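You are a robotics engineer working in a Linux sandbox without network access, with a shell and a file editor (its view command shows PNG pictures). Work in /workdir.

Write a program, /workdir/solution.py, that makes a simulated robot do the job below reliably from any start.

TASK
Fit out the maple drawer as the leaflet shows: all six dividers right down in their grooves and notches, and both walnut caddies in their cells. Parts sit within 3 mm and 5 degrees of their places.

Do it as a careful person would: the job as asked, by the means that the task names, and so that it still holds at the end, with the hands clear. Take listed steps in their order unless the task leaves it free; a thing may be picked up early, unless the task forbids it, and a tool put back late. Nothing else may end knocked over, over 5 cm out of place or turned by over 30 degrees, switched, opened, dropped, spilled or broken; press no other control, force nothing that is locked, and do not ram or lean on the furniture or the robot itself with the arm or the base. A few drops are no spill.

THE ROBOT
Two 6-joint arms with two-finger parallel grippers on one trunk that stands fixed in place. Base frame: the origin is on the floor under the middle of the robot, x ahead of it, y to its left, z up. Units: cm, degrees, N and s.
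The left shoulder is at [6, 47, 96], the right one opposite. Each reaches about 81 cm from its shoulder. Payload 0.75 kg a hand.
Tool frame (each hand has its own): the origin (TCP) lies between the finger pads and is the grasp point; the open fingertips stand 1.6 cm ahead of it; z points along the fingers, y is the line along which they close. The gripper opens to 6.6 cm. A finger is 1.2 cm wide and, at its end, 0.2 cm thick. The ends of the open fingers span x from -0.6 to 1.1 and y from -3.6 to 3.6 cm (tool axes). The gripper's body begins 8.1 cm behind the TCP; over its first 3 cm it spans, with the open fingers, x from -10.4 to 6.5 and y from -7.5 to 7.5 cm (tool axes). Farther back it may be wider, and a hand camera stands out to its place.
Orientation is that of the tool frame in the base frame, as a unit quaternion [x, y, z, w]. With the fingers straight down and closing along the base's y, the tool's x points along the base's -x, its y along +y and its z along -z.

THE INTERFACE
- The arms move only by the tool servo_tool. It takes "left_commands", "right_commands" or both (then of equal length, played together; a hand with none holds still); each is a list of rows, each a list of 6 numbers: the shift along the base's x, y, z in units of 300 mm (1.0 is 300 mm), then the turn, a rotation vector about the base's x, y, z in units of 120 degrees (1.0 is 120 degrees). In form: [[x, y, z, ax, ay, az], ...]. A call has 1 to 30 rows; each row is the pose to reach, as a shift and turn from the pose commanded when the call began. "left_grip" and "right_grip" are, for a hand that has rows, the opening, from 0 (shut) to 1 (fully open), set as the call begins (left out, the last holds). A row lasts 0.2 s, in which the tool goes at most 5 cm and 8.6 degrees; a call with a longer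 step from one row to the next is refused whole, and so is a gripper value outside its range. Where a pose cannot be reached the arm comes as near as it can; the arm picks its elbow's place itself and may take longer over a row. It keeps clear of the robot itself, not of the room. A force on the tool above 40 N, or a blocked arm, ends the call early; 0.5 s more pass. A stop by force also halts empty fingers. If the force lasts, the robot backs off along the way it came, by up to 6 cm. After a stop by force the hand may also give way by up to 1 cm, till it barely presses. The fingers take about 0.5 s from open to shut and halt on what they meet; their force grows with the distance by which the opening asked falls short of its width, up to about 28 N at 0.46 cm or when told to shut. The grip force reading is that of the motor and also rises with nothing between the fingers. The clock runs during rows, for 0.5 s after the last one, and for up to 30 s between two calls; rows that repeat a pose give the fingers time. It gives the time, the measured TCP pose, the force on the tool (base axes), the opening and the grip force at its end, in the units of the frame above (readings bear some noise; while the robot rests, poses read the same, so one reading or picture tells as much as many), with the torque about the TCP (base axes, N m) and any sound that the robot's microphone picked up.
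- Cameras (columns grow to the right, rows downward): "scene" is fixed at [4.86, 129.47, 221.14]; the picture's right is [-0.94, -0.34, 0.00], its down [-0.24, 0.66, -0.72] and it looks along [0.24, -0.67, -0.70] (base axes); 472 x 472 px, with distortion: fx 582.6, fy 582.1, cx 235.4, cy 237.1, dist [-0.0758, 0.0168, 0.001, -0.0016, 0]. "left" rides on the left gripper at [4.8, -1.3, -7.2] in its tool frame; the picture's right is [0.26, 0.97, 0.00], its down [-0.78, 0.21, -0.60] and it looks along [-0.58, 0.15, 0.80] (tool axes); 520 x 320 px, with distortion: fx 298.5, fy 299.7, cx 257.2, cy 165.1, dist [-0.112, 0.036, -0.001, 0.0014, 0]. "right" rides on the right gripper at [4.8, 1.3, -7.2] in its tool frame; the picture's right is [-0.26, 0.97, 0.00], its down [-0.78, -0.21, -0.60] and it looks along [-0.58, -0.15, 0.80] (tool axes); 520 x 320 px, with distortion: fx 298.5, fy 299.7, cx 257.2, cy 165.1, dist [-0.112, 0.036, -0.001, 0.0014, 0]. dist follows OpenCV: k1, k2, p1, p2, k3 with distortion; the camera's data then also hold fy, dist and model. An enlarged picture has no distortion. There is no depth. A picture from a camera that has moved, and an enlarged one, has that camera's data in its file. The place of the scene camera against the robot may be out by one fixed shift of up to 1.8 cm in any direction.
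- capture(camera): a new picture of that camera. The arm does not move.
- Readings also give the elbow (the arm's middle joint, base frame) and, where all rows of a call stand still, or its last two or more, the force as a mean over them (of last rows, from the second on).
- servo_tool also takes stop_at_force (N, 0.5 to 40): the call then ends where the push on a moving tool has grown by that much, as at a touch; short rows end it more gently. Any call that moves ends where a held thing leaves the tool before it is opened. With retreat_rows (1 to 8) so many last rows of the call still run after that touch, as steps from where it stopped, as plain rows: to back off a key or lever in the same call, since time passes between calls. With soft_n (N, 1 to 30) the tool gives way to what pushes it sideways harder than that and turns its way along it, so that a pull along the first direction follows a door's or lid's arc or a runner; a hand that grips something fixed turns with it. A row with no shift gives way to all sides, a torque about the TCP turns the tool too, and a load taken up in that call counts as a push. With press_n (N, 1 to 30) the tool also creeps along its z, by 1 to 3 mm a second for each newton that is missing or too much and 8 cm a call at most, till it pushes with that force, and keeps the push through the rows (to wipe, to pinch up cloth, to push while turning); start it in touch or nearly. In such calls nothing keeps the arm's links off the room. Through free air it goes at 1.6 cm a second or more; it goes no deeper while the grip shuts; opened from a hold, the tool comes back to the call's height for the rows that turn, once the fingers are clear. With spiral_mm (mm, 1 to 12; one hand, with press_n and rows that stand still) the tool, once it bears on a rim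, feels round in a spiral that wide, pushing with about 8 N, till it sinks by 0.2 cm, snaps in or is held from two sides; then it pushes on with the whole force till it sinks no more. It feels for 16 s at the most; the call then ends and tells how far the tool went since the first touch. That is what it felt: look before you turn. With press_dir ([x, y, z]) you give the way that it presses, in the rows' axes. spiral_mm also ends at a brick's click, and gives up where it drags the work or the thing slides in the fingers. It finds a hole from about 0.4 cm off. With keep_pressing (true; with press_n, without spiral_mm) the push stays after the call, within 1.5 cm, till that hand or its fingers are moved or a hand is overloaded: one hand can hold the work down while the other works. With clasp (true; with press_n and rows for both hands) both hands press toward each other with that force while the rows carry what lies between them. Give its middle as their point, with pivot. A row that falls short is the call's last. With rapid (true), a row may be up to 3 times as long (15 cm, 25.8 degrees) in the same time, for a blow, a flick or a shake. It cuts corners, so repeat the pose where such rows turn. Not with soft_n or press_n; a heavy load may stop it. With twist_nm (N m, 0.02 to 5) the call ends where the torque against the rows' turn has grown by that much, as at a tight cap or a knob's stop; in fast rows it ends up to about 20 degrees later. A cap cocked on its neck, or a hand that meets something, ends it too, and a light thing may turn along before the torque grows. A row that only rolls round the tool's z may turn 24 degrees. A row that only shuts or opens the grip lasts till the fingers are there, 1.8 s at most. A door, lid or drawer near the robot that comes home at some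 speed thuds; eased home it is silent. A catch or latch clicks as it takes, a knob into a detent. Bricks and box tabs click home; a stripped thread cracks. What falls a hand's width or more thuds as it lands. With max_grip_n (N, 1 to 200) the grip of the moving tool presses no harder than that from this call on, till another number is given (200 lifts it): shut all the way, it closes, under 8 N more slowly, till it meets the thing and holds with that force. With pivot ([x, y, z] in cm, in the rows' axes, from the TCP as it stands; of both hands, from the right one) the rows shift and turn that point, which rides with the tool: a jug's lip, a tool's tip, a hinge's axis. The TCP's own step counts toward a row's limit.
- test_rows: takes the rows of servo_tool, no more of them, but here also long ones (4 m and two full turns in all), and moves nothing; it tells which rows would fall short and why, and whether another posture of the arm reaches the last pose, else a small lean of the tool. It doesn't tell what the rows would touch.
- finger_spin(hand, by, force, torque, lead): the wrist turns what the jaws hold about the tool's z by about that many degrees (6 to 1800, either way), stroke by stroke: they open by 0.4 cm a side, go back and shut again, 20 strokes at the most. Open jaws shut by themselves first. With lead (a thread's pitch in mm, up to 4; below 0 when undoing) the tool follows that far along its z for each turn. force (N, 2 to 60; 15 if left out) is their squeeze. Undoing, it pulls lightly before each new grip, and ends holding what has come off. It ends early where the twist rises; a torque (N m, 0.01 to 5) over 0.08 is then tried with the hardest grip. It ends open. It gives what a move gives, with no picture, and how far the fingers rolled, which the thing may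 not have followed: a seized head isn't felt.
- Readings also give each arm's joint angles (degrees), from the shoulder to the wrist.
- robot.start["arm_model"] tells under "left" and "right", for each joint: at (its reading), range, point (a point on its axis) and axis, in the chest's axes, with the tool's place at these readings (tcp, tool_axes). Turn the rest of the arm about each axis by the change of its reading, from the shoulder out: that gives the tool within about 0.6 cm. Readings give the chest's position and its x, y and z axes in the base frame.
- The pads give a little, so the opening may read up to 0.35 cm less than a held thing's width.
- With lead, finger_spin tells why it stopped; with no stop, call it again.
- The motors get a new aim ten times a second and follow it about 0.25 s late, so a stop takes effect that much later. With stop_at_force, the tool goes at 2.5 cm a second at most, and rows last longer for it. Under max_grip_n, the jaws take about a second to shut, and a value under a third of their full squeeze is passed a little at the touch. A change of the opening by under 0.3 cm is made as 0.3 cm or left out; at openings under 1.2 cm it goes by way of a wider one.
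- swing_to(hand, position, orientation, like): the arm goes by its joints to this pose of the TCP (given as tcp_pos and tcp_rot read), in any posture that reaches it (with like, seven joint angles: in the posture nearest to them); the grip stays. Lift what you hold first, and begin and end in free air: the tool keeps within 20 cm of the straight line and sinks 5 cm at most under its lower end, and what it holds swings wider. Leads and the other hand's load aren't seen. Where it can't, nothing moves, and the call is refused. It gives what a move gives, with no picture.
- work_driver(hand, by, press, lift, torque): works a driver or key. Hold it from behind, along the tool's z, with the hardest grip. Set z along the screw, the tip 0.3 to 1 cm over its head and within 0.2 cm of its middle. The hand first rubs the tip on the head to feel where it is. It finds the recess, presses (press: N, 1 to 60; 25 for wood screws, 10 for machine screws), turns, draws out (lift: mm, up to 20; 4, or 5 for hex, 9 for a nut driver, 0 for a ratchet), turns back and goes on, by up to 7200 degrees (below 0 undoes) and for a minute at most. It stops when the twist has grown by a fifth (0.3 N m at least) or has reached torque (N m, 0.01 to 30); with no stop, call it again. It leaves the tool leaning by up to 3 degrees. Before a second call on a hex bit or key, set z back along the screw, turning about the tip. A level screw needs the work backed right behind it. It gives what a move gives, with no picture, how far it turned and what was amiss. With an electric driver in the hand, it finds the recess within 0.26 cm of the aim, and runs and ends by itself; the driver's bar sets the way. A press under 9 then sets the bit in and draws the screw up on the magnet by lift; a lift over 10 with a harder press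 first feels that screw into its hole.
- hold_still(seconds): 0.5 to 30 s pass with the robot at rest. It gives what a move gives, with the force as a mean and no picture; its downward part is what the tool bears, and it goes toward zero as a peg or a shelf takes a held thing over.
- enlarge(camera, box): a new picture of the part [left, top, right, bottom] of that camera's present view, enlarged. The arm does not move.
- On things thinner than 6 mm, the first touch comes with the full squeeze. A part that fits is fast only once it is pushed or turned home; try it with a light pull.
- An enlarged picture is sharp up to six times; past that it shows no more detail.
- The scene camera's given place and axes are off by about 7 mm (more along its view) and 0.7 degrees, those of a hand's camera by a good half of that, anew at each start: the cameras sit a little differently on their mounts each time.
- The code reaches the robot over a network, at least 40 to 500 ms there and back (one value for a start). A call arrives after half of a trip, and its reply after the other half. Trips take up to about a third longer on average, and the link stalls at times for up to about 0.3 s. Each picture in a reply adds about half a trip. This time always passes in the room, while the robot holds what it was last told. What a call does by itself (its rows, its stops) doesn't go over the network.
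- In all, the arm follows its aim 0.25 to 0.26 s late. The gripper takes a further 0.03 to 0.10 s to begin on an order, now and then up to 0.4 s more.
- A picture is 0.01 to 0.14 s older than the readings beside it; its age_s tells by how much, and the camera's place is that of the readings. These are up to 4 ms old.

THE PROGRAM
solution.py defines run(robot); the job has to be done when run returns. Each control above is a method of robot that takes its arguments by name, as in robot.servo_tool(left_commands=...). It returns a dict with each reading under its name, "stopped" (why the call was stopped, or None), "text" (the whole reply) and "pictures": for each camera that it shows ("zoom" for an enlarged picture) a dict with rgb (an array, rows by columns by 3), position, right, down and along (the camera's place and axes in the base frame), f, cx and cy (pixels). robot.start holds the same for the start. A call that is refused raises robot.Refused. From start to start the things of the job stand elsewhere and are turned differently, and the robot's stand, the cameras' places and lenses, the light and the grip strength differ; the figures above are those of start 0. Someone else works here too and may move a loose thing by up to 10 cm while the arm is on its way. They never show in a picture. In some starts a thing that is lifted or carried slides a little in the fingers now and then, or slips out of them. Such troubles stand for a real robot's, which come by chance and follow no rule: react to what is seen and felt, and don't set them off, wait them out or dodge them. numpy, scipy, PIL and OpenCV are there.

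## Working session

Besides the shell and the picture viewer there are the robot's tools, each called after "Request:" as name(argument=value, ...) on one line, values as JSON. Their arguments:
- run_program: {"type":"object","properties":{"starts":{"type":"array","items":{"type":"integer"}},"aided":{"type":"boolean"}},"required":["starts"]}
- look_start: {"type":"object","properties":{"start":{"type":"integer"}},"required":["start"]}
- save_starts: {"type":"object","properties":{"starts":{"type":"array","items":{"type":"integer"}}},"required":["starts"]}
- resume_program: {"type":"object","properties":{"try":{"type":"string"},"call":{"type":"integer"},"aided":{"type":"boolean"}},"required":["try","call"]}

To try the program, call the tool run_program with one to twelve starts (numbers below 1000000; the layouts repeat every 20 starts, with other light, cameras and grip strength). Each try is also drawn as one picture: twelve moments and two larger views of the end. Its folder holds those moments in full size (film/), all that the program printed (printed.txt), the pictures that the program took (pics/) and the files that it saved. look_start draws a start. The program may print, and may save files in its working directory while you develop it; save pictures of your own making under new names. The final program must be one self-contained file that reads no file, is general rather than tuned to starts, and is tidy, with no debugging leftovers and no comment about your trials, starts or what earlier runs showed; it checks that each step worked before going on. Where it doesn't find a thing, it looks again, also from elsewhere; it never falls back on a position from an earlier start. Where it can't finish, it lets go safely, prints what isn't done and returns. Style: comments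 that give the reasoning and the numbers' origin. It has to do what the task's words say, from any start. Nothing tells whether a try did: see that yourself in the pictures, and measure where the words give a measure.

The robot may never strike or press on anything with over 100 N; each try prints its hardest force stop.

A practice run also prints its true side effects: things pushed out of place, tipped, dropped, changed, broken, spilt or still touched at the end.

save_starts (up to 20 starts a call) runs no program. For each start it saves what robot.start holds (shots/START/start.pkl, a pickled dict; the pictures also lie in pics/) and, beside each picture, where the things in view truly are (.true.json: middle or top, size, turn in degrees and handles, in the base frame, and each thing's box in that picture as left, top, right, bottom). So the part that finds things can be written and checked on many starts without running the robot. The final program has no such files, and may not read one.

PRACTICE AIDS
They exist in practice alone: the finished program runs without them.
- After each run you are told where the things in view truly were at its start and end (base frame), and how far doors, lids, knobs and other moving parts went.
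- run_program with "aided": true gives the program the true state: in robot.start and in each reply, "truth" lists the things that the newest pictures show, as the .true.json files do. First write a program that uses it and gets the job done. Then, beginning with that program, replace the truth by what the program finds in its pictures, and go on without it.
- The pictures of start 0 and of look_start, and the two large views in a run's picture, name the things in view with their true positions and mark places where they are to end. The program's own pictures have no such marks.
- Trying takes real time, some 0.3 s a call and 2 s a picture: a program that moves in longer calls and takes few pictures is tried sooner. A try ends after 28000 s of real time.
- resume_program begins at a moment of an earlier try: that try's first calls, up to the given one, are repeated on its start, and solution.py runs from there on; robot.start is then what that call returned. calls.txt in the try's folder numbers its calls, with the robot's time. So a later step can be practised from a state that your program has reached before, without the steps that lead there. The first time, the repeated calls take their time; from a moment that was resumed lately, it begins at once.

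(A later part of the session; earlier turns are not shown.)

```bash
cd /workdir; cat src/p3_vision.py src/p4_arm.py
```

```text
# ---------------------------------------------------------------- pictures

# How each wood looks on top and on its sides: log brightness against maple, log of red
# over green. Only the direction of the change across an edge is used.
LOOKS = {'maple': [(0.0, 0.17), (-0.35, 0.2)], 'cherry': [(-0.55, 0.55), (-0.9, 0.68)],
         'walnut': [(-0.9, 0.3), (-1.5, 0.35)], 'board': [(-0.35, 0.12), (-0.6, 0.15)]}
BACKGROUND, HOLLOW = [(-0.3, 0.15)] * 2, (-2.0, 0.3)


def grown(mask, pixels):
    return cv2.dilate(mask.astype(np.uint8), np.ones((2 * pixels + 1,) * 2, np.uint8)) > 0


class View:
    """A pinhole camera that rides on a frame, with the pixels that the robot hides."""

    def __init__(self, frame, mount, f, centre, size):
        self.frame, self.mount, self.f, self.centre = frame, mount, f, np.array(centre)
        self.size = np.array(size)
        self.hidden = np.zeros(size[::-1], bool)
        self.refresh()

    def refresh(self):
        self.T = self.frame.pose() @ self.mount

    def pin(self, frame):
        """Tie the view to a frame that stays, as its camera moves on."""
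        self.frame, self.mount = frame, inv(frame.pose()) @ self.T
        return self

    def project(self, points):
        C = apply(inv(self.T), points)
        return C[..., :2] / np.maximum(C[..., 2:], 0.1) * self.f + self.centre, C[..., 2]

    def pixel_size(self, point):
        return norm(point - self.T[:3, 3]) / self.f

    def rays(self, pixels):
        return np.c_[(pixels - self.centre) / self.f, np.ones(len(pixels))] @ self.T[:3, :3].T

    def outline(self, points):
        """The pixels that the hull of these points covers."""
        mask = np.zeros(self.hidden.shape, np.uint8)
        cv2.fillConvexPoly(mask, cv2.convexHull(self.project(points)[0].round().astype(np.int32)), 1)
        return mask > 0

    def discs(self, balls, extra=0.0):
        """The pixels that balls [x, y, z, radius] cover."""
        mask = np.zeros(self.hidden.shape, np.uint8)
        for pixel, depth, radius in zip(*self.project(balls[:, :3]), balls[:, 3] + extra):
            if depth > radius:
                cv2.circle(mask, tuple(map(int, pixel)), int(1.15 * self.f * radius / depth), 1, -1)
        return mask > 0

    def develop(self, rgb):
        """Take a picture in and sort its pixels by colour. The light differs, so colours
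        are taken against the pale wood that fills most of any picture of the table."""
        self.rgb = cv2.GaussianBlur(rgb.astype(np.float32), (0, 0), 0.7)
        log = np.log(self.rgb + 4)
        light, red, yellow = log.mean(2), log[..., 0] - log[..., 1], log[..., 1] - log[..., 2]
        wood = (light >= np.percentile(light, 55)) & (abs(yellow - 0.3) < 0.2) & (abs(red - 0.13) < 0.15)
        wood |= not wood.any()
        light, red, yellow = (a - np.median(a[wood]) for a in (light, red, yellow))
        tint = red + 0.12 * light       # wood grows redder in the shade; this takes that out
        self.colours = {'cherry': np.clip((tint - 0.11) / 0.1, 0, 1) * (yellow > -0.15),
                        'walnut': np.clip(np.min([-0.45 - light, 4 * (red - yellow - 0.04), 5 * (0.15 - tint),
                                                  4 * (red + 0.08), 4 * (yellow + 0.32)], 0) / 0.25, 0, 1)}
        self.colours['walnut'][light < -1.9] = 1        # the inside of a caddy shows no colour
        grey = ((light < -0.45) & (red < 0.03) & (yellow < -0.06)).astype(np.uint8)
        self.grey = cv2.morphologyEx(grey, cv2.MORPH_OPEN, np.ones((3, 3), np.uint8)) > 0


def cast(bodies, origin, rays):
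    """For each ray the distance (in lengths of the ray), body and normal that it first meets."""
    every = np.arange(len(rays))
    far, which, normal = np.full(len(rays), 1e3), np.full(len(rays), -1), np.zeros((len(rays), 3))
    for k, body in enumerate(bodies):
        T = body.pose()
        local = rays @ T[:3, :3] + 1e-9
        t = (body.shape.boxes[:, :, None] - apply(inv(T), origin)) / local
        entry = t.min(1)
        near = entry.max(2)
        near[(near > t.max(1).min(2)) | (near < 0)] = np.inf
        box = near.argmin(0)
        hit = near[box, every] < far
        axis = entry[box, every].argmax(1)
        far[hit], which[hit] = near[box, every][hit], k
        normal[hit] = (T[:3, :3].T[axis] * -np.sign(local[every, axis])[:, None])[hit]
    return far, which, normal


class Edges:
    """Points on the edges of the wanted bodies that a view should show, some pixels apart."""

    def __init__(self, view, bodies, wanted, spacing=6):
        view.refresh()
        found = [self._points(view, body, spacing) for body in wanted]
        self.owner = np.repeat(np.arange(len(wanted)), [len(f[0]) for f in found])
        self.pixel, self.depth, self.across, self.slope, self.edge = map(np.concatenate, zip(*found))
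        self.edge = self.edge * len(wanted) + self.owner
        self._keep(cast(bodies, view.T[:3, 3], view.rays(self.pixel))[0] > self.depth - 0.06)

    def _keep(self, which):
        for name, values in vars(self).items():
            setattr(self, name, values[which])

    @staticmethod
    def _points(view, body, spacing):
        T, shape = body.pose(), body.shape
        pixel, depth = view.project(apply(T, shape.points))
        inside = (depth > 1.5) & (pixel > 3).all(1) & (pixel < view.size - 4).all(1)
        advance = np.minimum(norm(np.diff(pixel, axis=0, prepend=pixel[:1])), spacing)
        advance[np.diff(shape.edge, prepend=-1) != 0] = spacing
        keep = np.flatnonzero(inside & (np.diff(np.cumsum(advance) // spacing, prepend=-1) > 0))
        keep = keep[~view.hidden[tuple(pixel[keep].round().astype(int).T[::-1])]]
        points, pixel, depth = shape.points[keep], pixel[keep], depth[keep]
        along = unit(view.project(apply(T, points + 0.01 * shape.along[keep]))[0] - pixel)
        across = along[:, ::-1] * [-1, 1]
        # Pixels that the edge moves across itself for each component of a step of the body.
        inward = -(across * (pixel - view.centre)).sum(1) / view.f
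        push = np.c_[across, inward] * (view.f / depth)[:, None] @ view.T[:3, :3].T @ T[:3, :3]
        return pixel, depth, across, np.c_[push, np.cross(points, push)], shape.edge[keep]

    def expect(self, view, bodies):
        """Work out how the look should change across each edge, and drop the flush ones."""
        looks = np.array([LOOKS[body.shape.wood] for body in bodies] + [BACKGROUND])
        sides = []
        for sign in (-1, 1):
            rays = view.rays(self.pixel + 1.3 * sign * self.across)
            far, which, normal = cast(bodies, view.T[:3, 3], rays)
            look, hit = looks[which, (normal[:, Z] < 0.7) * 1], view.T[:3, 3] + rays * far[:, None]
            for body in bodies:
                local = apply(inv(body.pose()), hit) - body.shape.middle
                look[(abs(local) < body.shape.hollow).all(1)] = HOLLOW
            sides.append((look, which, normal, hit))
        (look0, which0, normal0, hit0), (look1, which1, normal1, hit1) = sides
        parallel = (which0 == which1) & ((normal0 * normal1).sum(1) > 0.9)
        rise = ((hit1 - hit0) * normal0).sum(1)
        self.change = look1 - look0
        self.change[:, 0] += 0.6 * np.sign(rise) * (parallel & (abs(rise) < 0.6))   # grooves are dark
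        self._keep(~parallel | (abs(rise) > 0.1))

    def measure(self, view, reach):
        """Offsets and strengths of the three best steps in the picture across each edge."""
        offsets = np.arange(-reach - 2, reach + 2.1, 0.5)
        along = self.across[:, None, None, ::-1] * [1, -1] * np.array([[-2], [0], [2]])
        grid = self.pixel[:, None, None] + self.across[:, None, None] * offsets[:, None, None] + along
        u, v = grid.reshape(len(grid), -1, 2).astype(np.float32).transpose(2, 0, 1)
        colour = cv2.remap(view.rgb, u, v, cv2.INTER_CUBIC, borderMode=cv2.BORDER_REPLICATE)
        colour = colour.reshape(len(grid), -1, 3, 3).mean(2)
        hidden = cv2.remap(view.hidden.astype(np.uint8), u, v, cv2.INTER_NEAREST, borderValue=1)
        hidden = hidden.reshape(len(grid), -1, 3).any(2)[:, 2:-2]
        rise = colour[:, 2:] - colour[:, :-2]
        ratio = rise / (cv2.blur(colour, (13, 1))[:, 1:-1] + 15)
        seen = np.stack([ratio.mean(2), 2 * (ratio[..., 0] - ratio[..., 1])], 2)
        expected = self.change * [1, 2]
        self.plain = norm(expected) > 0.5       # otherwise the change may go either way
        score = np.where(self.plain[:, None], (seen * unit(expected)[:, None]).sum(2), norm(seen))
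        peak = score[:, 1:-1]
        peak = peak * ((peak > score[:, :-2]) & (peak >= score[:, 2:]) & (peak > 0.025) & ~hidden)
        i, j = np.arange(len(grid))[:, None], np.argsort(-peak, 1)[:, :3]
        a, b, c = (norm(rise)[i, j + k] for k in range(3))
        fine = np.clip(0.25 * (a - c) / np.minimum(a - 2 * b + c, -1e-6), -0.75, 0.75)
        return offsets[j + 2] + fine, peak[i, j]

    def precision(self, view):
        """Weight of each point: 0.5 px of noise of its own, and an error that it shares
        with its whole edge, 0.25 px from blur and 0.15 mm from the model."""
        _, edge, count = np.unique(self.edge, return_inverse=True, return_counts=True)
        return 1 / (0.5 ** 2 + count[edge] / 2 * (0.25 ** 2 + (0.015 * view.f / self.depth) ** 2))


def fit_edges(belief, views, bodies, wanted):
    """Put the correction on trial that lays the model's edges on those in the pictures. Gives
    its information, and the numbers of plain edge points found and expected, by view and body."""
    for reach in (10, 5, 2.5):
        terms = []
        for v, view in enumerate(views):
            edges = Edges(view, bodies, wanted)
            edges.expect(view, bodies)
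            if len(edges.owner) >= 10:
                J = np.zeros((len(edges.owner), len(belief.x)))
                for k, body in enumerate(wanted):
                    J[edges.owner == k] = edges.slope[edges.owner == k] @ body.motion_against(view.frame)
                terms.append((J, *edges.measure(view, reach), edges.precision(view), edges.plain,
                              v * len(wanted) + edges.owner))
        if not terms:
            return np.zeros_like(belief.P), *np.zeros((2, len(views), len(wanted)))
        J, offsets, strengths, precision, plain, owner = map(np.concatenate, zip(*terms))
        window = np.minimum(reach, 2 + 3 * np.sqrt(abs((J @ belief.P * J).sum(1))))
        offsets = offsets + (J @ belief.x)[:, None]
        for narrowing in 0.75 ** np.arange(7):
            width = np.maximum(0.9, 0.75 * window * narrowing)
            miss = (offsets - (J @ belief.x)[:, None]) / width[:, None]
            weights = np.minimum(strengths / 0.12, 1) * np.exp(-0.5 * miss ** 2)
            weights /= weights.sum(1, keepdims=True) + 0.15      # the rest: no edge is the right one
            trust = J.T * (precision * (0.9 / width))
            H = trust * weights.sum(1) @ J
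            belief.x = belief.solve(H, trust @ (weights * offsets).sum(1))
    return H, *(np.bincount(owner, w, len(views) * len(wanted)).reshape(len(views), -1)
                for w in (plain * weights.sum(1), plain))


BOX_EDGES = np.array([(i, i | bit) for i in range(8) for bit in (1, 2, 4) if not i & bit])


def covered(view, sums, corners):
    """Sum of a map over the outline of each of many boxes; sums runs along the map's rows."""
    pixel = view.project(corners)[0].astype(np.float32)
    top, bottom = (np.clip(a, 0, view.size[1] - 1) for a in (pixel[..., 1].min(1), pixel[..., 1].max(1)))
    rows = top[:, None] + np.outer(bottom - top, np.arange(0.5, 20, dtype=np.float32) / 20)
    a, b = pixel[:, None, BOX_EDGES[:, 0]], pixel[:, None, BOX_EDGES[:, 1]]
    t = (rows[..., None] - a[..., 1]) / (b[..., 1] - a[..., 1] + 1e-4)
    column, crosses = a[..., 0] + t * (b[..., 0] - a[..., 0]), (t >= 0) & (t <= 1)
    left, right = np.where(crosses, column, 1e4).min(2), np.where(crosses, column, -1).max(2)
    left, right = (np.clip(c + 0.5, 0, view.size[0]).astype(int) for c in (np.minimum(left, right), right))
    rows = rows.round().astype(int)
    return (sums[rows, right] - sums[rows, left]).mean(1) * (bottom - top)


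def search(looks, T, boxes, doubt, tries, rng):
    """The pose round T, drawn from the covariance doubt, that lays the boxes riding on it on most
    evidence in the looks (view, evidence). The best draws are varied less and less."""
    looks = [(view, np.pad(np.cumsum(evidence, 1), ((0, 0), (1, 0))) * view.pixel_size(T[:3, 3]) ** 2)
             for view, evidence in looks]
    values, vectors = np.linalg.eigh(doubt)
    root = vectors * np.sqrt(abs(values))
    draws = np.r_[np.zeros((1, 6)), 1.3 * rng.normal(size=(tries, 6))]
    for width in (0.5, 0.3, 0.2, 0.12, 0.07, 0.04, 0.02, 0):
        draws = draws.clip(-3.2, 3.2)
        steps = draws @ root.T
        R = Rotation.from_euler('xyz', steps[:, 3:]).as_matrix()
        score = sum(covered(view, sums, apply(T, corners @ R.transpose(0, 2, 1) + steps[:, None, :3]))
                    for corners in boxes for view, sums in looks)
        best = np.argsort(0.002 * abs(score.max()) * (draws ** 2).sum(1) - score)[:25]
        draws = np.r_[draws[best], np.repeat(draws[best], 16, 0) + width * rng.normal(size=(400, 6))]
    search.score = score[best[0]]  # dbg
    return T @ pose(R[best[0]], steps[best[0], :3])


# ---------------------------------------------------------------- the arms

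JOINTS = [0, 1, 3, 4, 5, 6]             # the readings list a third joint that never moves
DOWN = np.diag([-1.0, 1.0, -1.0])       # fingers down, closing along y
OPEN = 6.6

# Outline of the open +y finger as its camera sees it, in tool axes: upper edge, the tip's
# two corners, lower edge. Triangulated from the two hand cameras.
FINGER = np.array([[1.69, 4.82, -2.0], [0.95, 3.33, 1.6], [-0.03, 3.28, 1.48], [-1.23, 3.6, -2.0]])


def finger_balls(opening):
    """Balls [x, y, z, radius] in tool axes that fill the fingers; they taper as FINGER does."""
    balls = []
    for back in (0.3, 1.0, 1.9, 3.0, 4.4, 6.2, 8.2):
        radius = max(0.3, 0.1 + 0.21 * back)
        for x in (-0.05 - 0.33 * back + radius, 0.95 + 0.2 * back - radius):
            balls += [[x, side * (opening / 2 + radius), 1.6 - back, radius] for side in (-1, 1)]
    return np.array(balls)


# The rest of the hand, as the other hand's camera shows it: the fingers' rail, the housing
# and its bracket, the camera on either side, motor and wrist.
HAND_BALLS = np.array([[0.6, y, -10.0, 2.6] for y in (-5, 0, 5)] + [[-8.0, 0, -10.8, 3.2], [-4.0, 0, -12.0, 2.5]]
                      + [[5.3, y, -8.3, 1.5] for y in (-1.3, 1.3)] + [[0, 0, -14.5, 3.5], [0, 0, -20.0, 4.0]])


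SHUN = 2.5      # the robot keeps its hands and arms about this far apart by its own rules


@functools.lru_cache(maxsize=64)
def hand_balls(opening, extra=0.0):
    return np.r_[finger_balls(opening), HAND_BALLS + [0, 0, 0, extra]]


class Linkage(Frame):
    """An arm's six joints from the shoulder on. What is uncertain is each joint's zero."""

    def __init__(self, belief, parent, model):
        super().__init__(belief, parent, None, np.full(6, 3 * DEG))
        points = np.array(model['point'])
        self.side = np.sign(model['axis'][0][Z])      # the left arm counts three joints backward
        self.lengths = norm(np.diff([points[1], points[3], points[5], model['tcp']], axis=0))
        upper = rot(Z, -self.side * model['at'][0] * DEG) @ (points[3] - points[1])
        self.crank = np.arctan2(upper[X], upper[Z]) - model['at'][1] * DEG     # the elbow is set off
        self.limits = np.array(model['range'])[JOINTS] * DEG
        self.q, self.zeros = np.zeros(6), np.zeros(6)

    def forward(self, q):
        """The tool's pose, and the axis of each joint and a point on it."""
        A = rot(Z, self.side * q[0])
        B = A @ rot(Y, q[1] + q[2] - np.pi / 2)
        C = B @ rot(X, self.side * q[3]) @ rot(Y, q[4])
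        elbow = A @ rot(Y, q[1] + self.crank)[:, Z] * self.lengths[0]
        wrist = elbow + B[:, X] * self.lengths[1]
        T = pose(C @ rot(X, self.side * q[5]) @ rot(Y, np.pi / 2), wrist + C[:, X] * self.lengths[2])
        axes = np.array([self.side * A[:, Z], A[:, Y], A[:, Y], self.side * B[:, X], C[:, Y], self.side * C[:, X]])
        return T, axes, np.array([np.zeros(3), np.zeros(3), elbow, wrist, wrist, wrist])

    def backward(self, T):
        """Joint angles, elbow up, that put the tool at T; None where it is too far."""
        (a, b, c), R = self.lengths, T[:3, :3]
        wrist = T[:3, 3] - R[:, Z] * c
        far = norm(wrist)
        if not 15 < far < a + b:
            return None
        heading = np.arctan2(wrist[Y], wrist[X])
        lean = np.arccos(wrist[Z] / far) - np.arccos((a * a + far * far - b * b) / (2 * a * far))
        bend = np.arccos((far * far - a * a - b * b) / (2 * a * b))
        M = (rot(Z, heading) @ rot(Y, lean + bend - np.pi / 2)).T @ R @ rot(Y, -np.pi / 2)
        return np.array([self.side * heading, lean - self.crank, bend + self.crank,
                         self.side * np.arctan2(M[1, 0], -M[2, 0]), np.arccos(np.clip(M[0, 0], -1, 1)),
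                         self.side * np.arctan2(M[0, 1], M[0, 2])])

    def rates(self, q):
        """Shift and turn of the tool, in the shoulder's axes, for each joint's turn."""
        T, axes, points = self.forward(q)
        return np.c_[np.cross(axes, T[:3, 3] - points), axes].T

    def true_angles(self):
        return self.q + self.zeros + self.belief.x[self.slot]

    def settle(self):
        self.zeros = self.zeros + self.belief.x[self.slot]

    def own_pose(self):
        return self.forward(self.true_angles())[0]

    def own_motion(self):
        return adjoint(pose(self.own_pose()[:3, :3].T)) @ self.rates(self.true_angles())


class Arm:
    """One arm, moved by its joints: rows are the poses of chosen joint angles, so that none
    can be out of reach. Angles q are those that the motors read."""

    WANDER = spread(0.04, 0.06)     # what the calibration leaves unexplained, anew in each posture

    def __init__(self, robot, name, belief, arms):
        self.robot, self.name, self.belief, self.arms = robot, name, belief, arms
        model, picture = robot.start['arm_model'][name], robot.start['pictures'][name]
        self.shoulder = np.array(model['point'][1]) + np.round(robot.start['chest position'], 1)
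        self.base = Frame(belief, None, pose(p=self.shoulder), spread(0.6, (0.6, 0.6, 0.3)))
        self.links = Linkage(belief, self.base, model)
        self.wrist = Frame(belief, self.links, pose(), spread(0.5, 0.4))
        self.hand = Frame(belief, self.wrist, pose(), self.WANDER)      # carries the camera
        self.tool = Frame(belief, self.hand, pose(), spread((0.04, 0.03, 0.08), 0.3))
        self.held, self.width = None, 0.0       # the part in the fingers, and its width there
        self.lags = np.zeros((2, 6))
        self.read(robot.start)
        self.mount = inv(pose(p=self.shoulder) @ self.links.forward(self.q)[0]) @ camera_pose(picture)
        self.goal = self.aim = None     # the angles last wanted, and those commanded for them
        self.aim_known = False

    @property
    def q(self):
        return self.links.q

    def read(self, reply):
        """Take in the readings. They are rounded, so tool pose and elbow sharpen the angles."""
        value = lambda key: np.array(reply[f'{self.name}_{key}'], float)
        q = value('joint angles')[JOINTS] * DEG
        T, axes, points = self.links.forward(q)
        told = pose(Rotation.from_quat(value('tcp_rot')).as_matrix(), value('tcp_pos') - self.shoulder)
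        elbow_rates = np.cross(axes, points[2] - points).T * (np.arange(6) < 2)
        weights = 1 / np.repeat([0.015, 0.001, 0.015, 0.0006, 0.0006], 3)     # noise of each kind
        A = np.r_[self.links.rates(q), elbow_rates, np.eye(6)] * weights[:, None]
        b = np.r_[gap(told, T), value('elbow') - self.shoulder - points[2], np.zeros(6)] * weights
        self.opening = float(value('opening'))
        self.arrive(q + np.linalg.lstsq(A, b, rcond=None)[0])

    def read_camera(self, picture):
        """A picture comes without readings, but the joints creep; its camera's place tells how far."""
        told = pose(p=-self.shoulder) @ camera_pose(picture) @ inv(self.mount)
        self.arrive(self.q + np.linalg.solve(self.links.rates(self.q), gap(told, self.links.forward(self.q)[0])))

    def arrive(self, q):
        self.hand.relax(np.exp(-norm(q - self.q) / (40 * DEG)), self.WANDER)
        self.links.q = q

    # Where things are for given angles, and the other way round.

    def tip(self):
        return self.wrist.local @ self.hand.local @ self.tool.local

    def tool_at(self, q):
        return self.base.local @ self.links.forward(q + self.links.zeros)[0] @ self.tip()

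    def angles_for(self, T, margin=6 * DEG):
        """Angles that truly put the tool at T. None near a joint's limit, or where elbow or
        wrist are so straight that the robot might take the other way round them."""
        true = self.links.backward(inv(self.base.local) @ T @ inv(self.tip()))
        if true is None:
            return None
        q = true - self.links.zeros
        free = np.minimum(q - self.links.limits[:, 0], self.links.limits[:, 1] - q).min()
        bend = min(min(q[2], true[2]) - self.links.crank - 3 * DEG, q[4], true[4])
        return q if free > 0.6 * margin and bend > 3 * DEG + 2 * margin else None

    def balls(self, q=None, opening=None):
        """Balls [x, y, z, radius] that fill fingers, hand and arm."""
        q = self.q if q is None else q
        balls = moved(self.tool_at(q), hand_balls(self.opening if opening is None else opening))
        shoulder, elbow, wrist = apply(self.base.local, self.links.forward(q + self.links.zeros)[2][1:4])
        links = np.r_[np.linspace(shoulder, elbow, 6)[2:], np.linspace(elbow, wrist, 8)[1:-1]]
        return np.r_[balls, np.c_[links, np.full(len(links), 4.5)]]

    # Moving.

    def lag(self, q, way):
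        """How far the command must lead the angles q, for joints that turn up (+1), down (-1)
        or not at all (0): the sag under the arm's weight, plus the friction, which grows with
        that load. The figures are this type of arm's means; self.lags learns the rest."""
        T, axes, points = self.links.forward(q)
        elbow, wrist = points[2], points[3]
        load = np.zeros(6)      # N m, from the links' masses in kg and the joints that bear them
        for mass, centre, n in ((0.8, 0.7 * elbow, 2), (0.75, (elbow + wrist) / 2, 3),
                                (0.9, 0.6 * wrist + 0.4 * T[:3, 3], 5)):
            load[:n] += (axes * np.cross(centre - points, [0, 0, -0.0981 * mass])).sum(1)[:n]
        sag = np.array([0, -0.15 - 0.13 * load[1], -0.6, -load[3], -0.08, 0]) * DEG
        friction = np.array([0.26, 0.15 + 0.08 * load[1], 0.34, 0.12, 0.14, 0.22]) * DEG
        return sag + self.lags[0] + way * (friction + self.lags[1])

    def aim_at(self, q):
        """Command the angles outright. Rows count from the commanded pose, which no reading
        tells, so it is set like this whenever that count is in doubt."""
        aim = q + self.lag(q, 0)
        T = self.links.forward(aim)[0]
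        try:
            reply = self.robot.swing_to(hand=self.name, position=(T[:3, 3] + self.shoulder).tolist(),
                                        orientation=Rotation.from_matrix(T[:3, :3]).as_quat().tolist(),
                                        like=np.insert(q / DEG, 2, 0).tolist())
        except self.robot.Refused:      # it is tried again after the next move through free air
            print('   swing refused')  # dbg
            return
        self.goal, self.aim, self.aim_known = q, aim, True
        for arm in self.arms:
            arm.read(reply)

    def stay(self):
        """Begin afresh from where the arm is. At the start and after a stop, the command is near."""
        self.goal, self.aim, self.aim_known = self.q, self.q, False
        self.aim_at(self.q)

    def send(self, aims, **options):
        """Play commanded angles as rows; False if the robot stopped early or fell short. Twenty
        rows of 8 degrees stay under the half turn that a rotation vector can tell."""
        scale = np.repeat([30, 120 * DEG], 3)
        for first in range(0, len(aims), 20):
            batch, T = aims[first:first + 20], self.links.forward(self.aim)[0]
            rows = [(gap(self.links.forward(aim)[0], T) / scale).tolist() for aim in batch]
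            reply = self.robot.servo_tool(**{f'{self.name}_commands': rows}, **options)
            self.aim = batch[-1]
            for arm in self.arms:
                arm.read(reply)
            why = reply['stopped'] or next((line for line in reply['text'].splitlines() if 'out of reach' in line), '')
            if why:
                print(f'The {self.name} arm: {why}')
                self.stay()
                return False
        return True

    def travel(self, route):
        """Go through the angles of a route, at up to 4.5 cm and 8 degrees a row."""
        corners = [self.aim] + [q + self.lag(q, 0) for q in route]
        fine = np.concatenate([np.linspace(a, b, 24, endpoint=False) for a, b in zip(corners, corners[1:])]
                              + [corners[-1:]])
        poses = [self.links.forward(aim)[0] for aim in fine]
        steps = np.array([gap(b, a) for a, b in zip(poses, poses[1:])])
        rows = np.r_[0, np.cumsum(np.maximum(norm(steps[:, :3]) / 4.5, norm(steps[:, 3:]) / (7.8 * DEG)) + 1e-9)]
        pace = np.r_[0.3, 0.7, np.ones(int(rows[-1])), 0.6, 0.3, 0.1, 0]      # ease in and out
        marks = np.cumsum(pace) / pace.sum() * rows[-1]
        self.goal = route[-1]
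        arrived = self.send(np.array([np.interp(marks, rows, column) for column in fine.T]).T)
        if arrived and not self.aim_known:
            self.aim_at(self.goal)
        return arrived

    def line(self, B, pace=0.3, free=True, **options):
        """Take the tool straight to B, pace cm a row, leading each joint by its lag. Where it
        ends in free air, what is left over improves the lags; only in part, since the joints
        stick and slip by some 0.15 degrees at random. False if the robot stopped early."""
        A = self.tool_at(self.goal)
        whole = unstep(inv(A) @ B)
        count = int(max(norm(whole[:3]), 12 * norm(whole[3:])) / pace) + 2
        aims, way, last = [self.aim], np.zeros(6), self.q
        for share in np.linspace(0, 1, count + 1)[1:]:
            q = self.angles_for(A @ step(share * whole), 2 * DEG)
            if q is None:
                raise Trouble(f'the {self.name} arm does not reach')
            moves = abs(q - last) > 0.04 * DEG
            way, last = np.where(moves, np.sign(q - last), way), np.where(moves, q, last)
            aims.append(np.where(way != 0, q + self.lag(q, way), aims[-1]))
        self.goal = q
        arrived = self.send(aims[1:] + aims[-1:] * 2 + [q + self.lag(q, 0)], **options)   # led on, they would creep
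        if arrived and free and norm(gap(self.tool.pose(), B)[:3]) > 0.8:       # more than any lag
            print('   far miss', gap(self.tool.pose(), B)[:3])  # dbg
            self.aim_at(q)
        elif arrived and free and self.aim_known:
            left = np.clip(q - self.q, -0.5 * DEG, 0.5 * DEG) * abs(way)
            self.lags = np.clip(self.lags + [0.25 * left, 0.08 * way * left], -0.5 * DEG, 0.5 * DEG)
        return arrived

    def grip(self, opening):
        """Open or shut the fingers, without moving."""
        self.send([self.aim] * 3, **{f'{self.name}_grip': min(opening / OPEN, 1.0)})

    def grips(self):
        """Whether the opening suits the width; things read about 1 mm thinner between the pads."""
        return abs(self.opening + 0.1 - self.width) < 0.3

    def check_grip(self):
        if self.held and not self.grips():
            raise Astray(f'the {self.held.name} has left the fingers')


def camera_pose(picture):
    axes = np.array([picture['right'], picture['down'], picture['along']]).T
    return pose(Rotation.from_matrix(axes).as_matrix(), picture['position'])
```

```bash
cd /workdir; cat src/p5_room.py
```

```text
# ---------------------------------------------------------------- the workplace

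# Space kept free for things that are not modelled, as boxes (pose, low, high). On the
# board: the table, cloths up to 13 cm high beside it, and the leaflet, which leans back
# behind it. On the robot's base: its own deck.
KEEP_OUT = [(pose(), (-25, -99, -9), (60, 99, -BOARD)),
            (pose(), (-25, -99, 0), (60, -47, 13)), (pose(), (-25, 51, 0), (60, 99, 8)),
            (pose(rot(Y, 31 * DEG), (17, 0, -BOARD)), (0, -32, 0), (30, 32, 36))]
DECK = (pose(), (-40, -99, 0), (17, 99, 89))

# Until it is found, the kit is somewhere on the table between the arms.
ANYWHERE = pose(p=(43, 0, TABLE + BOARD)), spread((10, 12, 0.3), (0.1, 0.1, 5))

# The share of a body's plain edge points that a wrong fit can match, and from which it counts as seen.
CHANCE, FOUND = 0.4, 0.5


def box_distance(balls, boxes):
    """The least distance from any ball to any box (pose, low, high)."""
    poses, low, high = boxes
    local = balls[:, :3] @ poses[:, :3, :3] - poses[:, None, :3, 3] @ poses[:, :3, :3]
    outside = np.maximum(low[:, None] - local, local - high[:, None])
    return (norm(np.maximum(outside, 0)) + np.minimum(outside.max(2), 0) - balls[:, 3]).min()


def ball_distance(some, others):
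    return (norm(some[:, None, :3] - others[:, :3]) - some[:, 3:] - others[:, 3]).min()


def part_balls(shape, T, spacing=2.4):
    axes = [np.linspace(a + 0.3, b - 0.3, int((b - a - 0.6) / spacing + 1.9)) for a, b in zip(shape.low, shape.high)]
    points = apply(T, list(itertools.product(*axes)))
    return np.c_[points, np.full(len(points), 0.3)]


class Workplace:
    """The robot and the kit as they are believed to be: looking at them, and moving among them."""

    def __init__(self, robot):
        self.robot, self.belief, self.rng = robot, Belief(), np.random.default_rng(0)
        belief = self.belief
        self.arms = []
        self.arms += [Arm(robot, name, belief, self.arms) for name in ('left', 'right')]
        for arm in self.arms:
            arm.stay()
        self.scene = Frame(belief, None, camera_pose(robot.start['pictures']['scene']), spread(1.3, 0.7))
        self.board = Body(belief, 'board', None, *ANYWHERE)
        # Cleats and racks leave the drawer and the dividers a little play.
        self.drawer = Body(belief, 'drawer', self.board, pose(), spread((0.08, 0.08, 0.01), (0.03, 0.03, 0.2)))
        self.dividers = [Body(belief, name, self.board, pose(p=(0, y, 0)), spread((0.15, 0.04, 0.01), (1, 0.03, 0.2)))
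                         for name, y, _ in RACKS]
        self.caddies = [Body(belief, 'caddy', self.board, pose(p=(0, 40, 0)), np.zeros(6)) for _ in range(2)]
        self.parts = self.dividers + self.caddies
        self.known = [self.board, self.drawer] + self.dividers      # the caddies join when found
        self.misses = collections.Counter()     # added costs of grasps that have failed

    def other(self, arm):
        return self.arms[arm is self.arms[0]]

    # Keeping clear.

    def boxes(self, without=(), slab=True):
        """Boxes to keep clear of. While a part is missing, a slab stands for wherever it may be."""
        boxes = [(T, *box) for body in self.known if body not in without
                 for T in [body.pose()] for box in body.shape.boxes]
        boxes += [DECK] + [(self.board.pose() @ T, low, high) for T, low, high in KEEP_OUT]
        if slab and any(part not in self.known for part in self.parts):
            boxes.append((self.board.pose(), (-25, -99, 0), (60, 99, 11)))
        return [np.array(column, float) for column in zip(*boxes)]

    def balls(self, arm, q=None):
        """Balls that fill an arm and what it holds."""
        if not arm.held:
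            return arm.balls(q)
        T = arm.tool_at(arm.q if q is None else q) @ arm.held.local
        return np.r_[arm.balls(q), part_balls(arm.held.shape, T)]

    def clearance_of(self, arm):
        """A function that tells how far the arm, at given angles, is from everything else."""
        boxes, other = self.boxes(without=[arm.held]), self.balls(self.other(arm))

        def clearance(q):
            balls = self.balls(arm, q)
            return min(box_distance(balls, boxes), ball_distance(balls, other) - SHUN)
        return clearance

    def margin(self, arm):
        """Clearance wanted on the way: 2 cm for lag and cut corners, and the arm's doubt."""
        return 2 + min(np.sqrt(np.trace(arm.tool.doubt_against(self.drawer)[:3, :3])), 5)

    def route(self, arm, goal):
        """Angles to go through, or None. Ends that lie closer than the margin lower it."""
        clearance = self.clearance_of(arm)
        need = min(self.margin(arm), clearance(arm.q) - 0.4, clearance(goal) - 0.4)
        if clearance(goal) < -1:
            return None

        def free(route):
            return all(clearance(q) >= need for a, b in zip([arm.q] + route, route)
                       for q in self.rng.permutation(np.linspace(a, b, int(norm(b - a) / (4 * DEG)) + 3)))

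        def routes():
            yield [goal]
            for height in (4, 8, 14):
                up, over = (arm.angles_for(raised(arm.tool_at(q), height)) for q in (arm.q, goal))
                yield from ([up, goal], [over, goal], [up, over, goal])
            for wide in np.linspace(5, 30, 60) * DEG:
                via = (arm.q + goal) / 2 + wide * self.rng.normal(size=6) * [1, 0.6, 0.6, 0.5, 0.5, 1.5]
                yield [arm.angles_for(arm.tool_at(via)), goal]
            yield [self.home(arm), goal]
        return next((r for r in routes() if all(q is not None for q in r) and free(r)), None)

    @staticmethod
    def home(arm, inward=0):
        """High in front of its own shoulder, out of the other arm's way; the camera looks
        ahead, or is turned inward."""
        return arm.angles_for(pose(rot(Z, -np.sign(arm.shoulder[Y]) * inward) @ DOWN, arm.shoulder + (26, 0, 12)))

    def go(self, arm, goal):
        """Take an arm to these angles, sending the other one home if it is idle and in the way."""
        for _ in range(3 if goal is not None else 0):
            route, other = self.route(arm, goal), self.other(arm)
            if not other.held and (route is None or ball_distance(self.balls(arm, goal), self.balls(other)) < 4):
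                away = self.route(other, self.home(other))
                if away:
                    other.travel(away)
                route = self.route(arm, goal)
            if route and arm.travel(route):
                return
            arm.check_grip()
        raise Trouble(f'the {arm.name} arm found no free way')

    # Looking.

    def view(self, arm=None, picture=None):
        """The view of an arm's camera, or else the scene camera's; with a picture, or as planned."""
        lens = picture or self.robot.start['pictures'][arm.name if arm else 'scene']
        view = View(arm.hand if arm else self.scene, arm.mount if arm else pose(),
                    lens['f'], (lens['cx'], lens['cy']), lens['rgb'].shape[1::-1])
        others = np.concatenate([a.balls() for a in self.arms if a is not arm])
        if arm:
            roots = [FINGER[1] + 2.1 * (FINGER[0] - FINGER[1]), FINGER[2] + 2.1 * (FINGER[3] - FINGER[2])]
            finger = np.r_[FINGER[1:3], roots] + [0, (arm.opening - OPEN) / 2, 0]
            for side in (-1, 1):
                view.hidden |= view.outline(apply(arm.tool.pose(), finger * [1, side, 1]))
        if picture:     # near where the robot should be, its grey tells just where it is
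            view.develop(picture['rgb'])
            view.hidden |= view.grey & (grown(view.hidden, 30) | view.discs(others, 3) | (arm is None))
        else:
            view.hidden |= view.discs(others)
        view.hidden = grown(view.hidden, 3)
        return view

    def photograph(self, arm=None, points=None):
        """A new picture, enlarged to show these points and a little more."""
        name = arm.name if arm else 'scene'
        whole, lens = self.view(arm), self.robot.start['pictures'][name]
        low, high = np.zeros(2), whole.size
        if points is not None:
            ideal = (whole.project(points)[0] - whole.centre) / whole.f
            r2 = np.minimum((ideal ** 2).sum(1, keepdims=True), 1.2)
            pixel = ideal * (1 + lens['dist'][0] * r2 + lens['dist'][1] * r2 ** 2) * whole.f + whole.centre
            half = np.maximum(np.ptp(pixel, axis=0) / 2 + 8, whole.size / 10)     # at most five times
            middle = np.clip((pixel.min(0) + pixel.max(0)) / 2, 20, whole.size - 20)
            low, high = np.maximum(middle - half, 0), np.minimum(middle + half, whole.size)
        picture = self.robot.enlarge(camera=name, box=[int(a) for a in (*low, *high)])['pictures']['zoom']
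        if arm:
            arm.read_camera(picture)
        return self.view(arm, picture)

    def blur(self, view, body):
        """By how many pixels a body may lie off in a view."""
        C, corners = body.doubt_against(view.frame), body.shape.corners
        worst = max(np.trace(A @ C @ A.T) for A in (np.c_[np.eye(3), -skew(p)] for p in corners))
        return np.sqrt(worst) / view.pixel_size(body.pose()[:3, 3])

    def evidence(self, view, group):
        """+1 where a pixel has the group's colour, -0.7 where not; 0 where the robot hides it
        or another thing accounts for the colour: a known part, or one over 13 cm wide."""
        wood = group[0].shape.wood
        evidence = (1.7 * view.colours[wood] - 0.7) * ~view.hidden
        half = int(6.5 / view.pixel_size(group[0].pose()[:3, 3]))
        other = grown(~grown(np.pad(evidence <= 0, 1, constant_values=True), half), half + 3)[1:-1, 1:-1]
        for body in self.known:
            if body.shape.wood == wood and body not in group:
                other |= grown(view.outline(apply(body.pose(), body.shape.corners)), 2)
        return np.where(other, np.minimum(evidence, 0), evidence)

    def seek(self, view, leader, group, tries=2000):
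        """Put the correction on trial that lays a rigid group of parts on its colour."""
        view.refresh()
        boxes = [apply(body.pose_in(leader), hull) for body in group for hull in body.shape.hulls]
        goal = inv(view.frame.pose()) @ search([(view, self.evidence(view, group))], leader.pose(), boxes,
                                               leader.doubt_against(view.frame), tries, self.rng)
        for _ in range(3):
            self.belief.explain(leader.motion_against(view.frame), unstep(inv(leader.pose_in(view.frame)) @ goal))

    def fit(self, view, wanted):
        """Fit the wanted bodies, leaving out those whose edges are not where they should be.
        Gives the fit's merit and information, and the bodies seen."""
        start = self.belief.x.copy()
        H, (found,), (expected,) = fit_edges(self.belief, [view], self.known, wanted)
        view.found = {b: (f / max(e, 1), int(e)) for b, f, e in zip(wanted, found, expected)}  # dbg
        shown = expected >= 8
        seen = shown & (found > FOUND * expected)
        if seen.any() and (seen != shown).any():
            self.belief.x = start
            H = fit_edges(self.belief, [view], self.known, list(itertools.compress(wanted, seen == shown)))[0]
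        return (found - CHANCE * expected).sum(), H, list(itertools.compress(wanted, seen))

    def examine(self, view, subject=None):
        """Correct the belief by a picture. Gives the bodies that it shows where they are now
        believed to be. Where edges could be mistaken for others, colour finds the way first."""
        wanted, belief, trials = self.known[1:], self.belief, []
        standing = [d for d in self.dividers if d in self.known and d.parent in (self.board, self.drawer)]
        kit_vague = self.blur(view, self.drawer) > 8
        subject_vague = subject is not None and self.blur(view, subject) > 4
        for by_colour in (False, True) if kit_vague or subject_vague else (False,):
            belief.x[:] = 0
            if by_colour and kit_vague and standing:
                self.seek(view, self.board, standing, 5000)
            if by_colour and subject_vague:
                self.seek(view, subject, [subject])
            trials.append((*self.fit(view, wanted), belief.x.copy()))
            view.founds = getattr(view, 'founds', [])[:len(trials) - 1] + [view.found]  # dbg
        view.found = view.founds[np.argmax([t[0] for t in trials])]  # dbg
        merit, H, seen, belief.x = max(trials, key=lambda trial: trial[0])
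        if not seen or merit < (40 if kit_vague else 0):
            belief.x[:], seen = 0, []
        belief.accept(H * bool(seen))
        view.refresh()
        return seen

    def viewpoints(self, arm, target, distances, count):
        """Angles, clear of everything, from which an arm's camera has the target in the upper
        middle of its picture, which the open fingers leave free."""
        clearance, margin = self.clearance_of(arm), self.margin(arm)
        for _ in range(60 * count):
            heading, roll = self.rng.uniform(-np.pi, np.pi, 2)
            sight = rot(Z, heading) @ rot(Y, self.rng.uniform(115, 178) * DEG) @ rot(Z, roll)
            camera = pose(sight @ rot(X, -17 * DEG), target - sight[:, Z] * self.rng.uniform(*distances))
            q = arm.angles_for(camera @ inv(arm.mount) @ arm.tool.local)
            if q is not None and abs(q[3]) < 80 * DEG and abs(q[5]) < 150 * DEG and clearance(q) > margin + 1:
                yield q
                count -= 1
                if not count:
                    return

    def planned_view(self, arm, q):
        """The view that an arm's camera would have at the angles q."""
        now, arm.links.q = arm.q, q
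        view = self.view(arm)
        arm.links.q = now
        return view.pin(self.drawer)
```

```bash
cd /workdir; cat src/p6_setup.py
```

```text
class Survey(Workplace):
    """Finding the kit, and calibrating the arms and cameras on it."""

    def find_kit(self):
        """The pattern of red dividers tells roughly where the kit is, and its edges must bear
        that out. Where the scene camera does not find it, the hands look across the table."""
        for arm in self.arms:
            self.go(arm, self.home(arm))
        for arm in [None, None, *self.arms] * 2:
            self.board.reset(None, *ANYWHERE)
            if arm:
                self.go(arm, self.home(arm, 60 * DEG))
            self.seek(self.photograph(arm), self.board, self.dividers, 12000)
            self.belief.accept(0 * self.belief.P)
            self.board.reset(None, self.board.local, spread((1.5, 1.5, 0.3), (0.1, 0.1, 1.5)))
            if len(self.examine(self.photograph(arm, apply(self.board.pose(), self.board.shape.corners)))) >= 3:
                return
        raise Trouble('the kit is nowhere to be seen')

    def find_fingers(self, arm, views):
        """Locate the fingers against the camera. They are the one thing that is dark in every view."""
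        light = np.log(np.max([view.rgb.mean(2) for view in views], 0) + 10)
        t = np.linspace(0.1, 0.9, 12)[:, None, None]
        lines = np.stack([FINGER[:-1], FINGER[1:]], 1)
        lines = np.r_[lines, lines[:, ::-1] * [1, -1, 1]]      # the finger lies to the left of each line
        points, along = lines[:, 0] + t * (lines[:, 1] - lines[:, 0]), unit(lines[:, 1] - lines[:, 0])
        view, shift = views[0], np.zeros(3)
        view.refresh()
        for width in (24, 16, 10, 6, 3, 2, 1, 1):
            shifts = shift + np.r_[np.zeros((1, 3)), 0.02 * width * self.rng.normal(size=(600, 3))]
            pixel, ahead = (view.project(apply(arm.hand.pose(), p + shifts[:, None, None]))[0]
                            for p in (points, points + 0.01 * along))
            across = unit(ahead - pixel)[..., ::-1] * [-1, 1]
            contrast = 0
            for offset in np.array([-1, -0.5, 0.5, 1]) * width:
                u, v = (pixel + offset * across).reshape(len(shifts), -1, 2).astype(np.float32).transpose(2, 0, 1)
                contrast += np.sign(offset) * cv2.remap(light, u, v, cv2.INTER_LINEAR, borderMode=cv2.BORDER_REPLICATE)
            shift = shifts[np.minimum(contrast, 2).sum(1).argmax()]
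        arm.tool.local = pose(p=shift)

    def calibrate(self, arm):
        """Look at the kit from postures that differ much, first from afar."""
        visited, views = [], []
        for _ in range(16):
            first = len(views) < 2
            side = 0 if first else 10 * np.sign(arm.shoulder[Y]) * (len(views) % 2)
            target = apply(self.drawer.pose(), (0, side, 4))
            options = list(self.viewpoints(arm, target, (42, 55) if first else (22, 42), 24))
            shown = np.array([len(Edges(self.planned_view(arm, q), self.known, self.dividers if first else
                                        [self.drawer], 12).owner) for q in options])
            novelty = [min([norm((q - v) * [1.5, 1.5, 1.5, 1, 1, 0.7]) for v in visited] + [1.5]) for q in options]
            if not options:
                continue
            visited.append(options[np.argmax(shown ** (2 if first else 0.7) * novelty)])
            self.go(arm, visited[-1])
            view = self.photograph(arm)
            if self.examine(view):
                views.append(view)
            if len(views) == 7:
                self.find_fingers(arm, views)
                return self.go(arm, self.home(arm))
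        raise Trouble(f'the {arm.name} camera does not find the drawer')

    def look_at(self, target, earlier):
        """A steep picture of a place from a free hand, from another side than the earlier views."""
        options = []
        for arm in self.arms:
            for q in () if arm.held else self.viewpoints(arm, target, (28, 42), 12):
                view = self.planned_view(arm, q)
                sight = unit(target - view.T[:3, 3])
                novelty = min([norm(sight - unit(target - v.T[:3, 3])) for v in earlier] + [0.7])
                blocked = view.discs(self.other(arm).balls()).mean()
                options.append((sight[Z] - novelty + 2 * blocked + 0.05 * norm(q - arm.q), arm, q))
        if not options:
            raise Trouble('no camera gets to look there')
        _, arm, q = min(options, key=lambda option: option[0])
        self.go(arm, q)
        return self.photograph(arm)

    def locate(self, *parts):
        """Find parts anew, however they lie. Looks go in turn to where a part was last believed
        to be, ever wider round that, and to the best guess so far."""
        self.known = [body for body in self.known if body not in parts]
        last = {part: part.pose_in(self.drawer)[:3, 3] * [1, 1, 0] + (0, 0, 3) for part in parts}
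        views = []
        for attempt in range(9):
            missing = [part for part in parts if part not in self.known]
            if not missing:
                return
            near = {part: apply(self.drawer.pose(), last[part] + 1.5 * attempt * self.rng.normal(size=3) * [1, 1, 0])
                    if attempt % 2 == 0 else apply(part.pose(), part.shape.middle) for part in missing}
            target = near[missing[0]]
            for source in ('hand', 'hand', 'scene')[attempt > 0:2 + (attempt % 3 == 0)]:
                view = (self.look_at(target, views) if source == 'hand' else
                        self.photograph(None, target + 24 * np.r_[np.eye(3), -np.eye(3)] * [1, 1, 0.3]))
                self.examine(view)
                views.append(view.pin(self.drawer))
            for part in missing:
                self.recognise(part, near[part], views[-6:])
        if any(part not in self.known for part in parts):
            raise Trouble(f'a {parts[0].name} is nowhere to be seen')

    def guesses(self, part, near, views):
        """Poses that lay a part on its colour in all views: standing on the board, or any way
        up. Colour does not tell which of its sides is which, so each comes in four flips."""
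        shape, looks = part.shape, [(view, self.evidence(view, [part])) for view in views]
        hulls, centred = [hull - shape.middle for hull in shape.hulls], pose(p=-shape.middle)
        turn = 1 / np.sqrt(shape.half @ shape.half - shape.half ** 2) / DEG     # degrees that move a corner by 1 cm
        flips = ([rot(Y, k * np.pi / 2) for k in range(4)] if part in self.caddies else
                 [np.eye(3)] + [rot(axis, np.pi) for axis in (X, Y, Z)])
        standing = shape.middle[Z], spread((8, 8, 0.3), (1, 1, 50))
        anyhow = 3.5, spread((8, 8, 2), (50, 2 * turn[Y], 50))
        for height, wide in (standing, anyhow, anyhow, anyhow):
            T = pose(p=(near[X], near[Y], self.board.pose()[Z, 3] + height))
            for sigma, tries in ((wide, 6000), (spread(1.2, 1.2 * turn), 2000)):
                T = search(looks, T, hulls, np.diag(sigma ** 2), tries, self.rng)
            print('   colour %.0f' % search.score, T[:3, 3], Rotation.from_matrix(T[:3, :3]).as_euler('xyz', True))  # dbg
            for flip in flips:
                yield T @ pose(flip) @ centred, spread(0.5, 0.6 * turn)

    def recognise(self, part, near, views):
        """Fit each guess by its edges, and take the best that is not stuck in another thing. The
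        part counts as known again if three views bear it out."""
        boxes, trials = self.boxes(without=[part], slab=False), []

        def trial(T, sigma):
            part.reset(self.drawer, inv(self.drawer.pose()) @ T, np.zeros(6))
            part.loosen(sigma, pose(p=part.shape.middle))
            _, found, expected = fit_edges(self.belief, views, self.known + [part], [part])
            T, self.belief.x[:] = part.pose(), 0
            sunk = max(-box_distance(part_balls(part.shape, T, 1.0), boxes) - 0.3, 0)
            return (found - CHANCE * expected).sum() - 100 * sunk, ((expected >= 15) & (found > FOUND * expected)).sum(), T, sigma

        for T, sigma in self.guesses(part, near, views):
            trials.append(trial(T, sigma))
        for _, _, T, sigma in sorted(trials, key=lambda t: -t[0])[:5]:
            trials.append(trial(T, sigma))
        merit, witnesses, T, _ = max(trials, key=lambda t: t[0])
        print('   edges %.0f' % merit, witnesses, 'of', len(views), apply(T, part.shape.middle), 'xyz', Rotation.from_matrix(T[:3, :3]).as_euler('xyz', True), np.round([t[0] for t in trials]))  # dbg
        part.reset(self.drawer, inv(self.drawer.pose()) @ T, spread(0.15, 1))
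        if witnesses >= 3:
            self.known.append(part)
```

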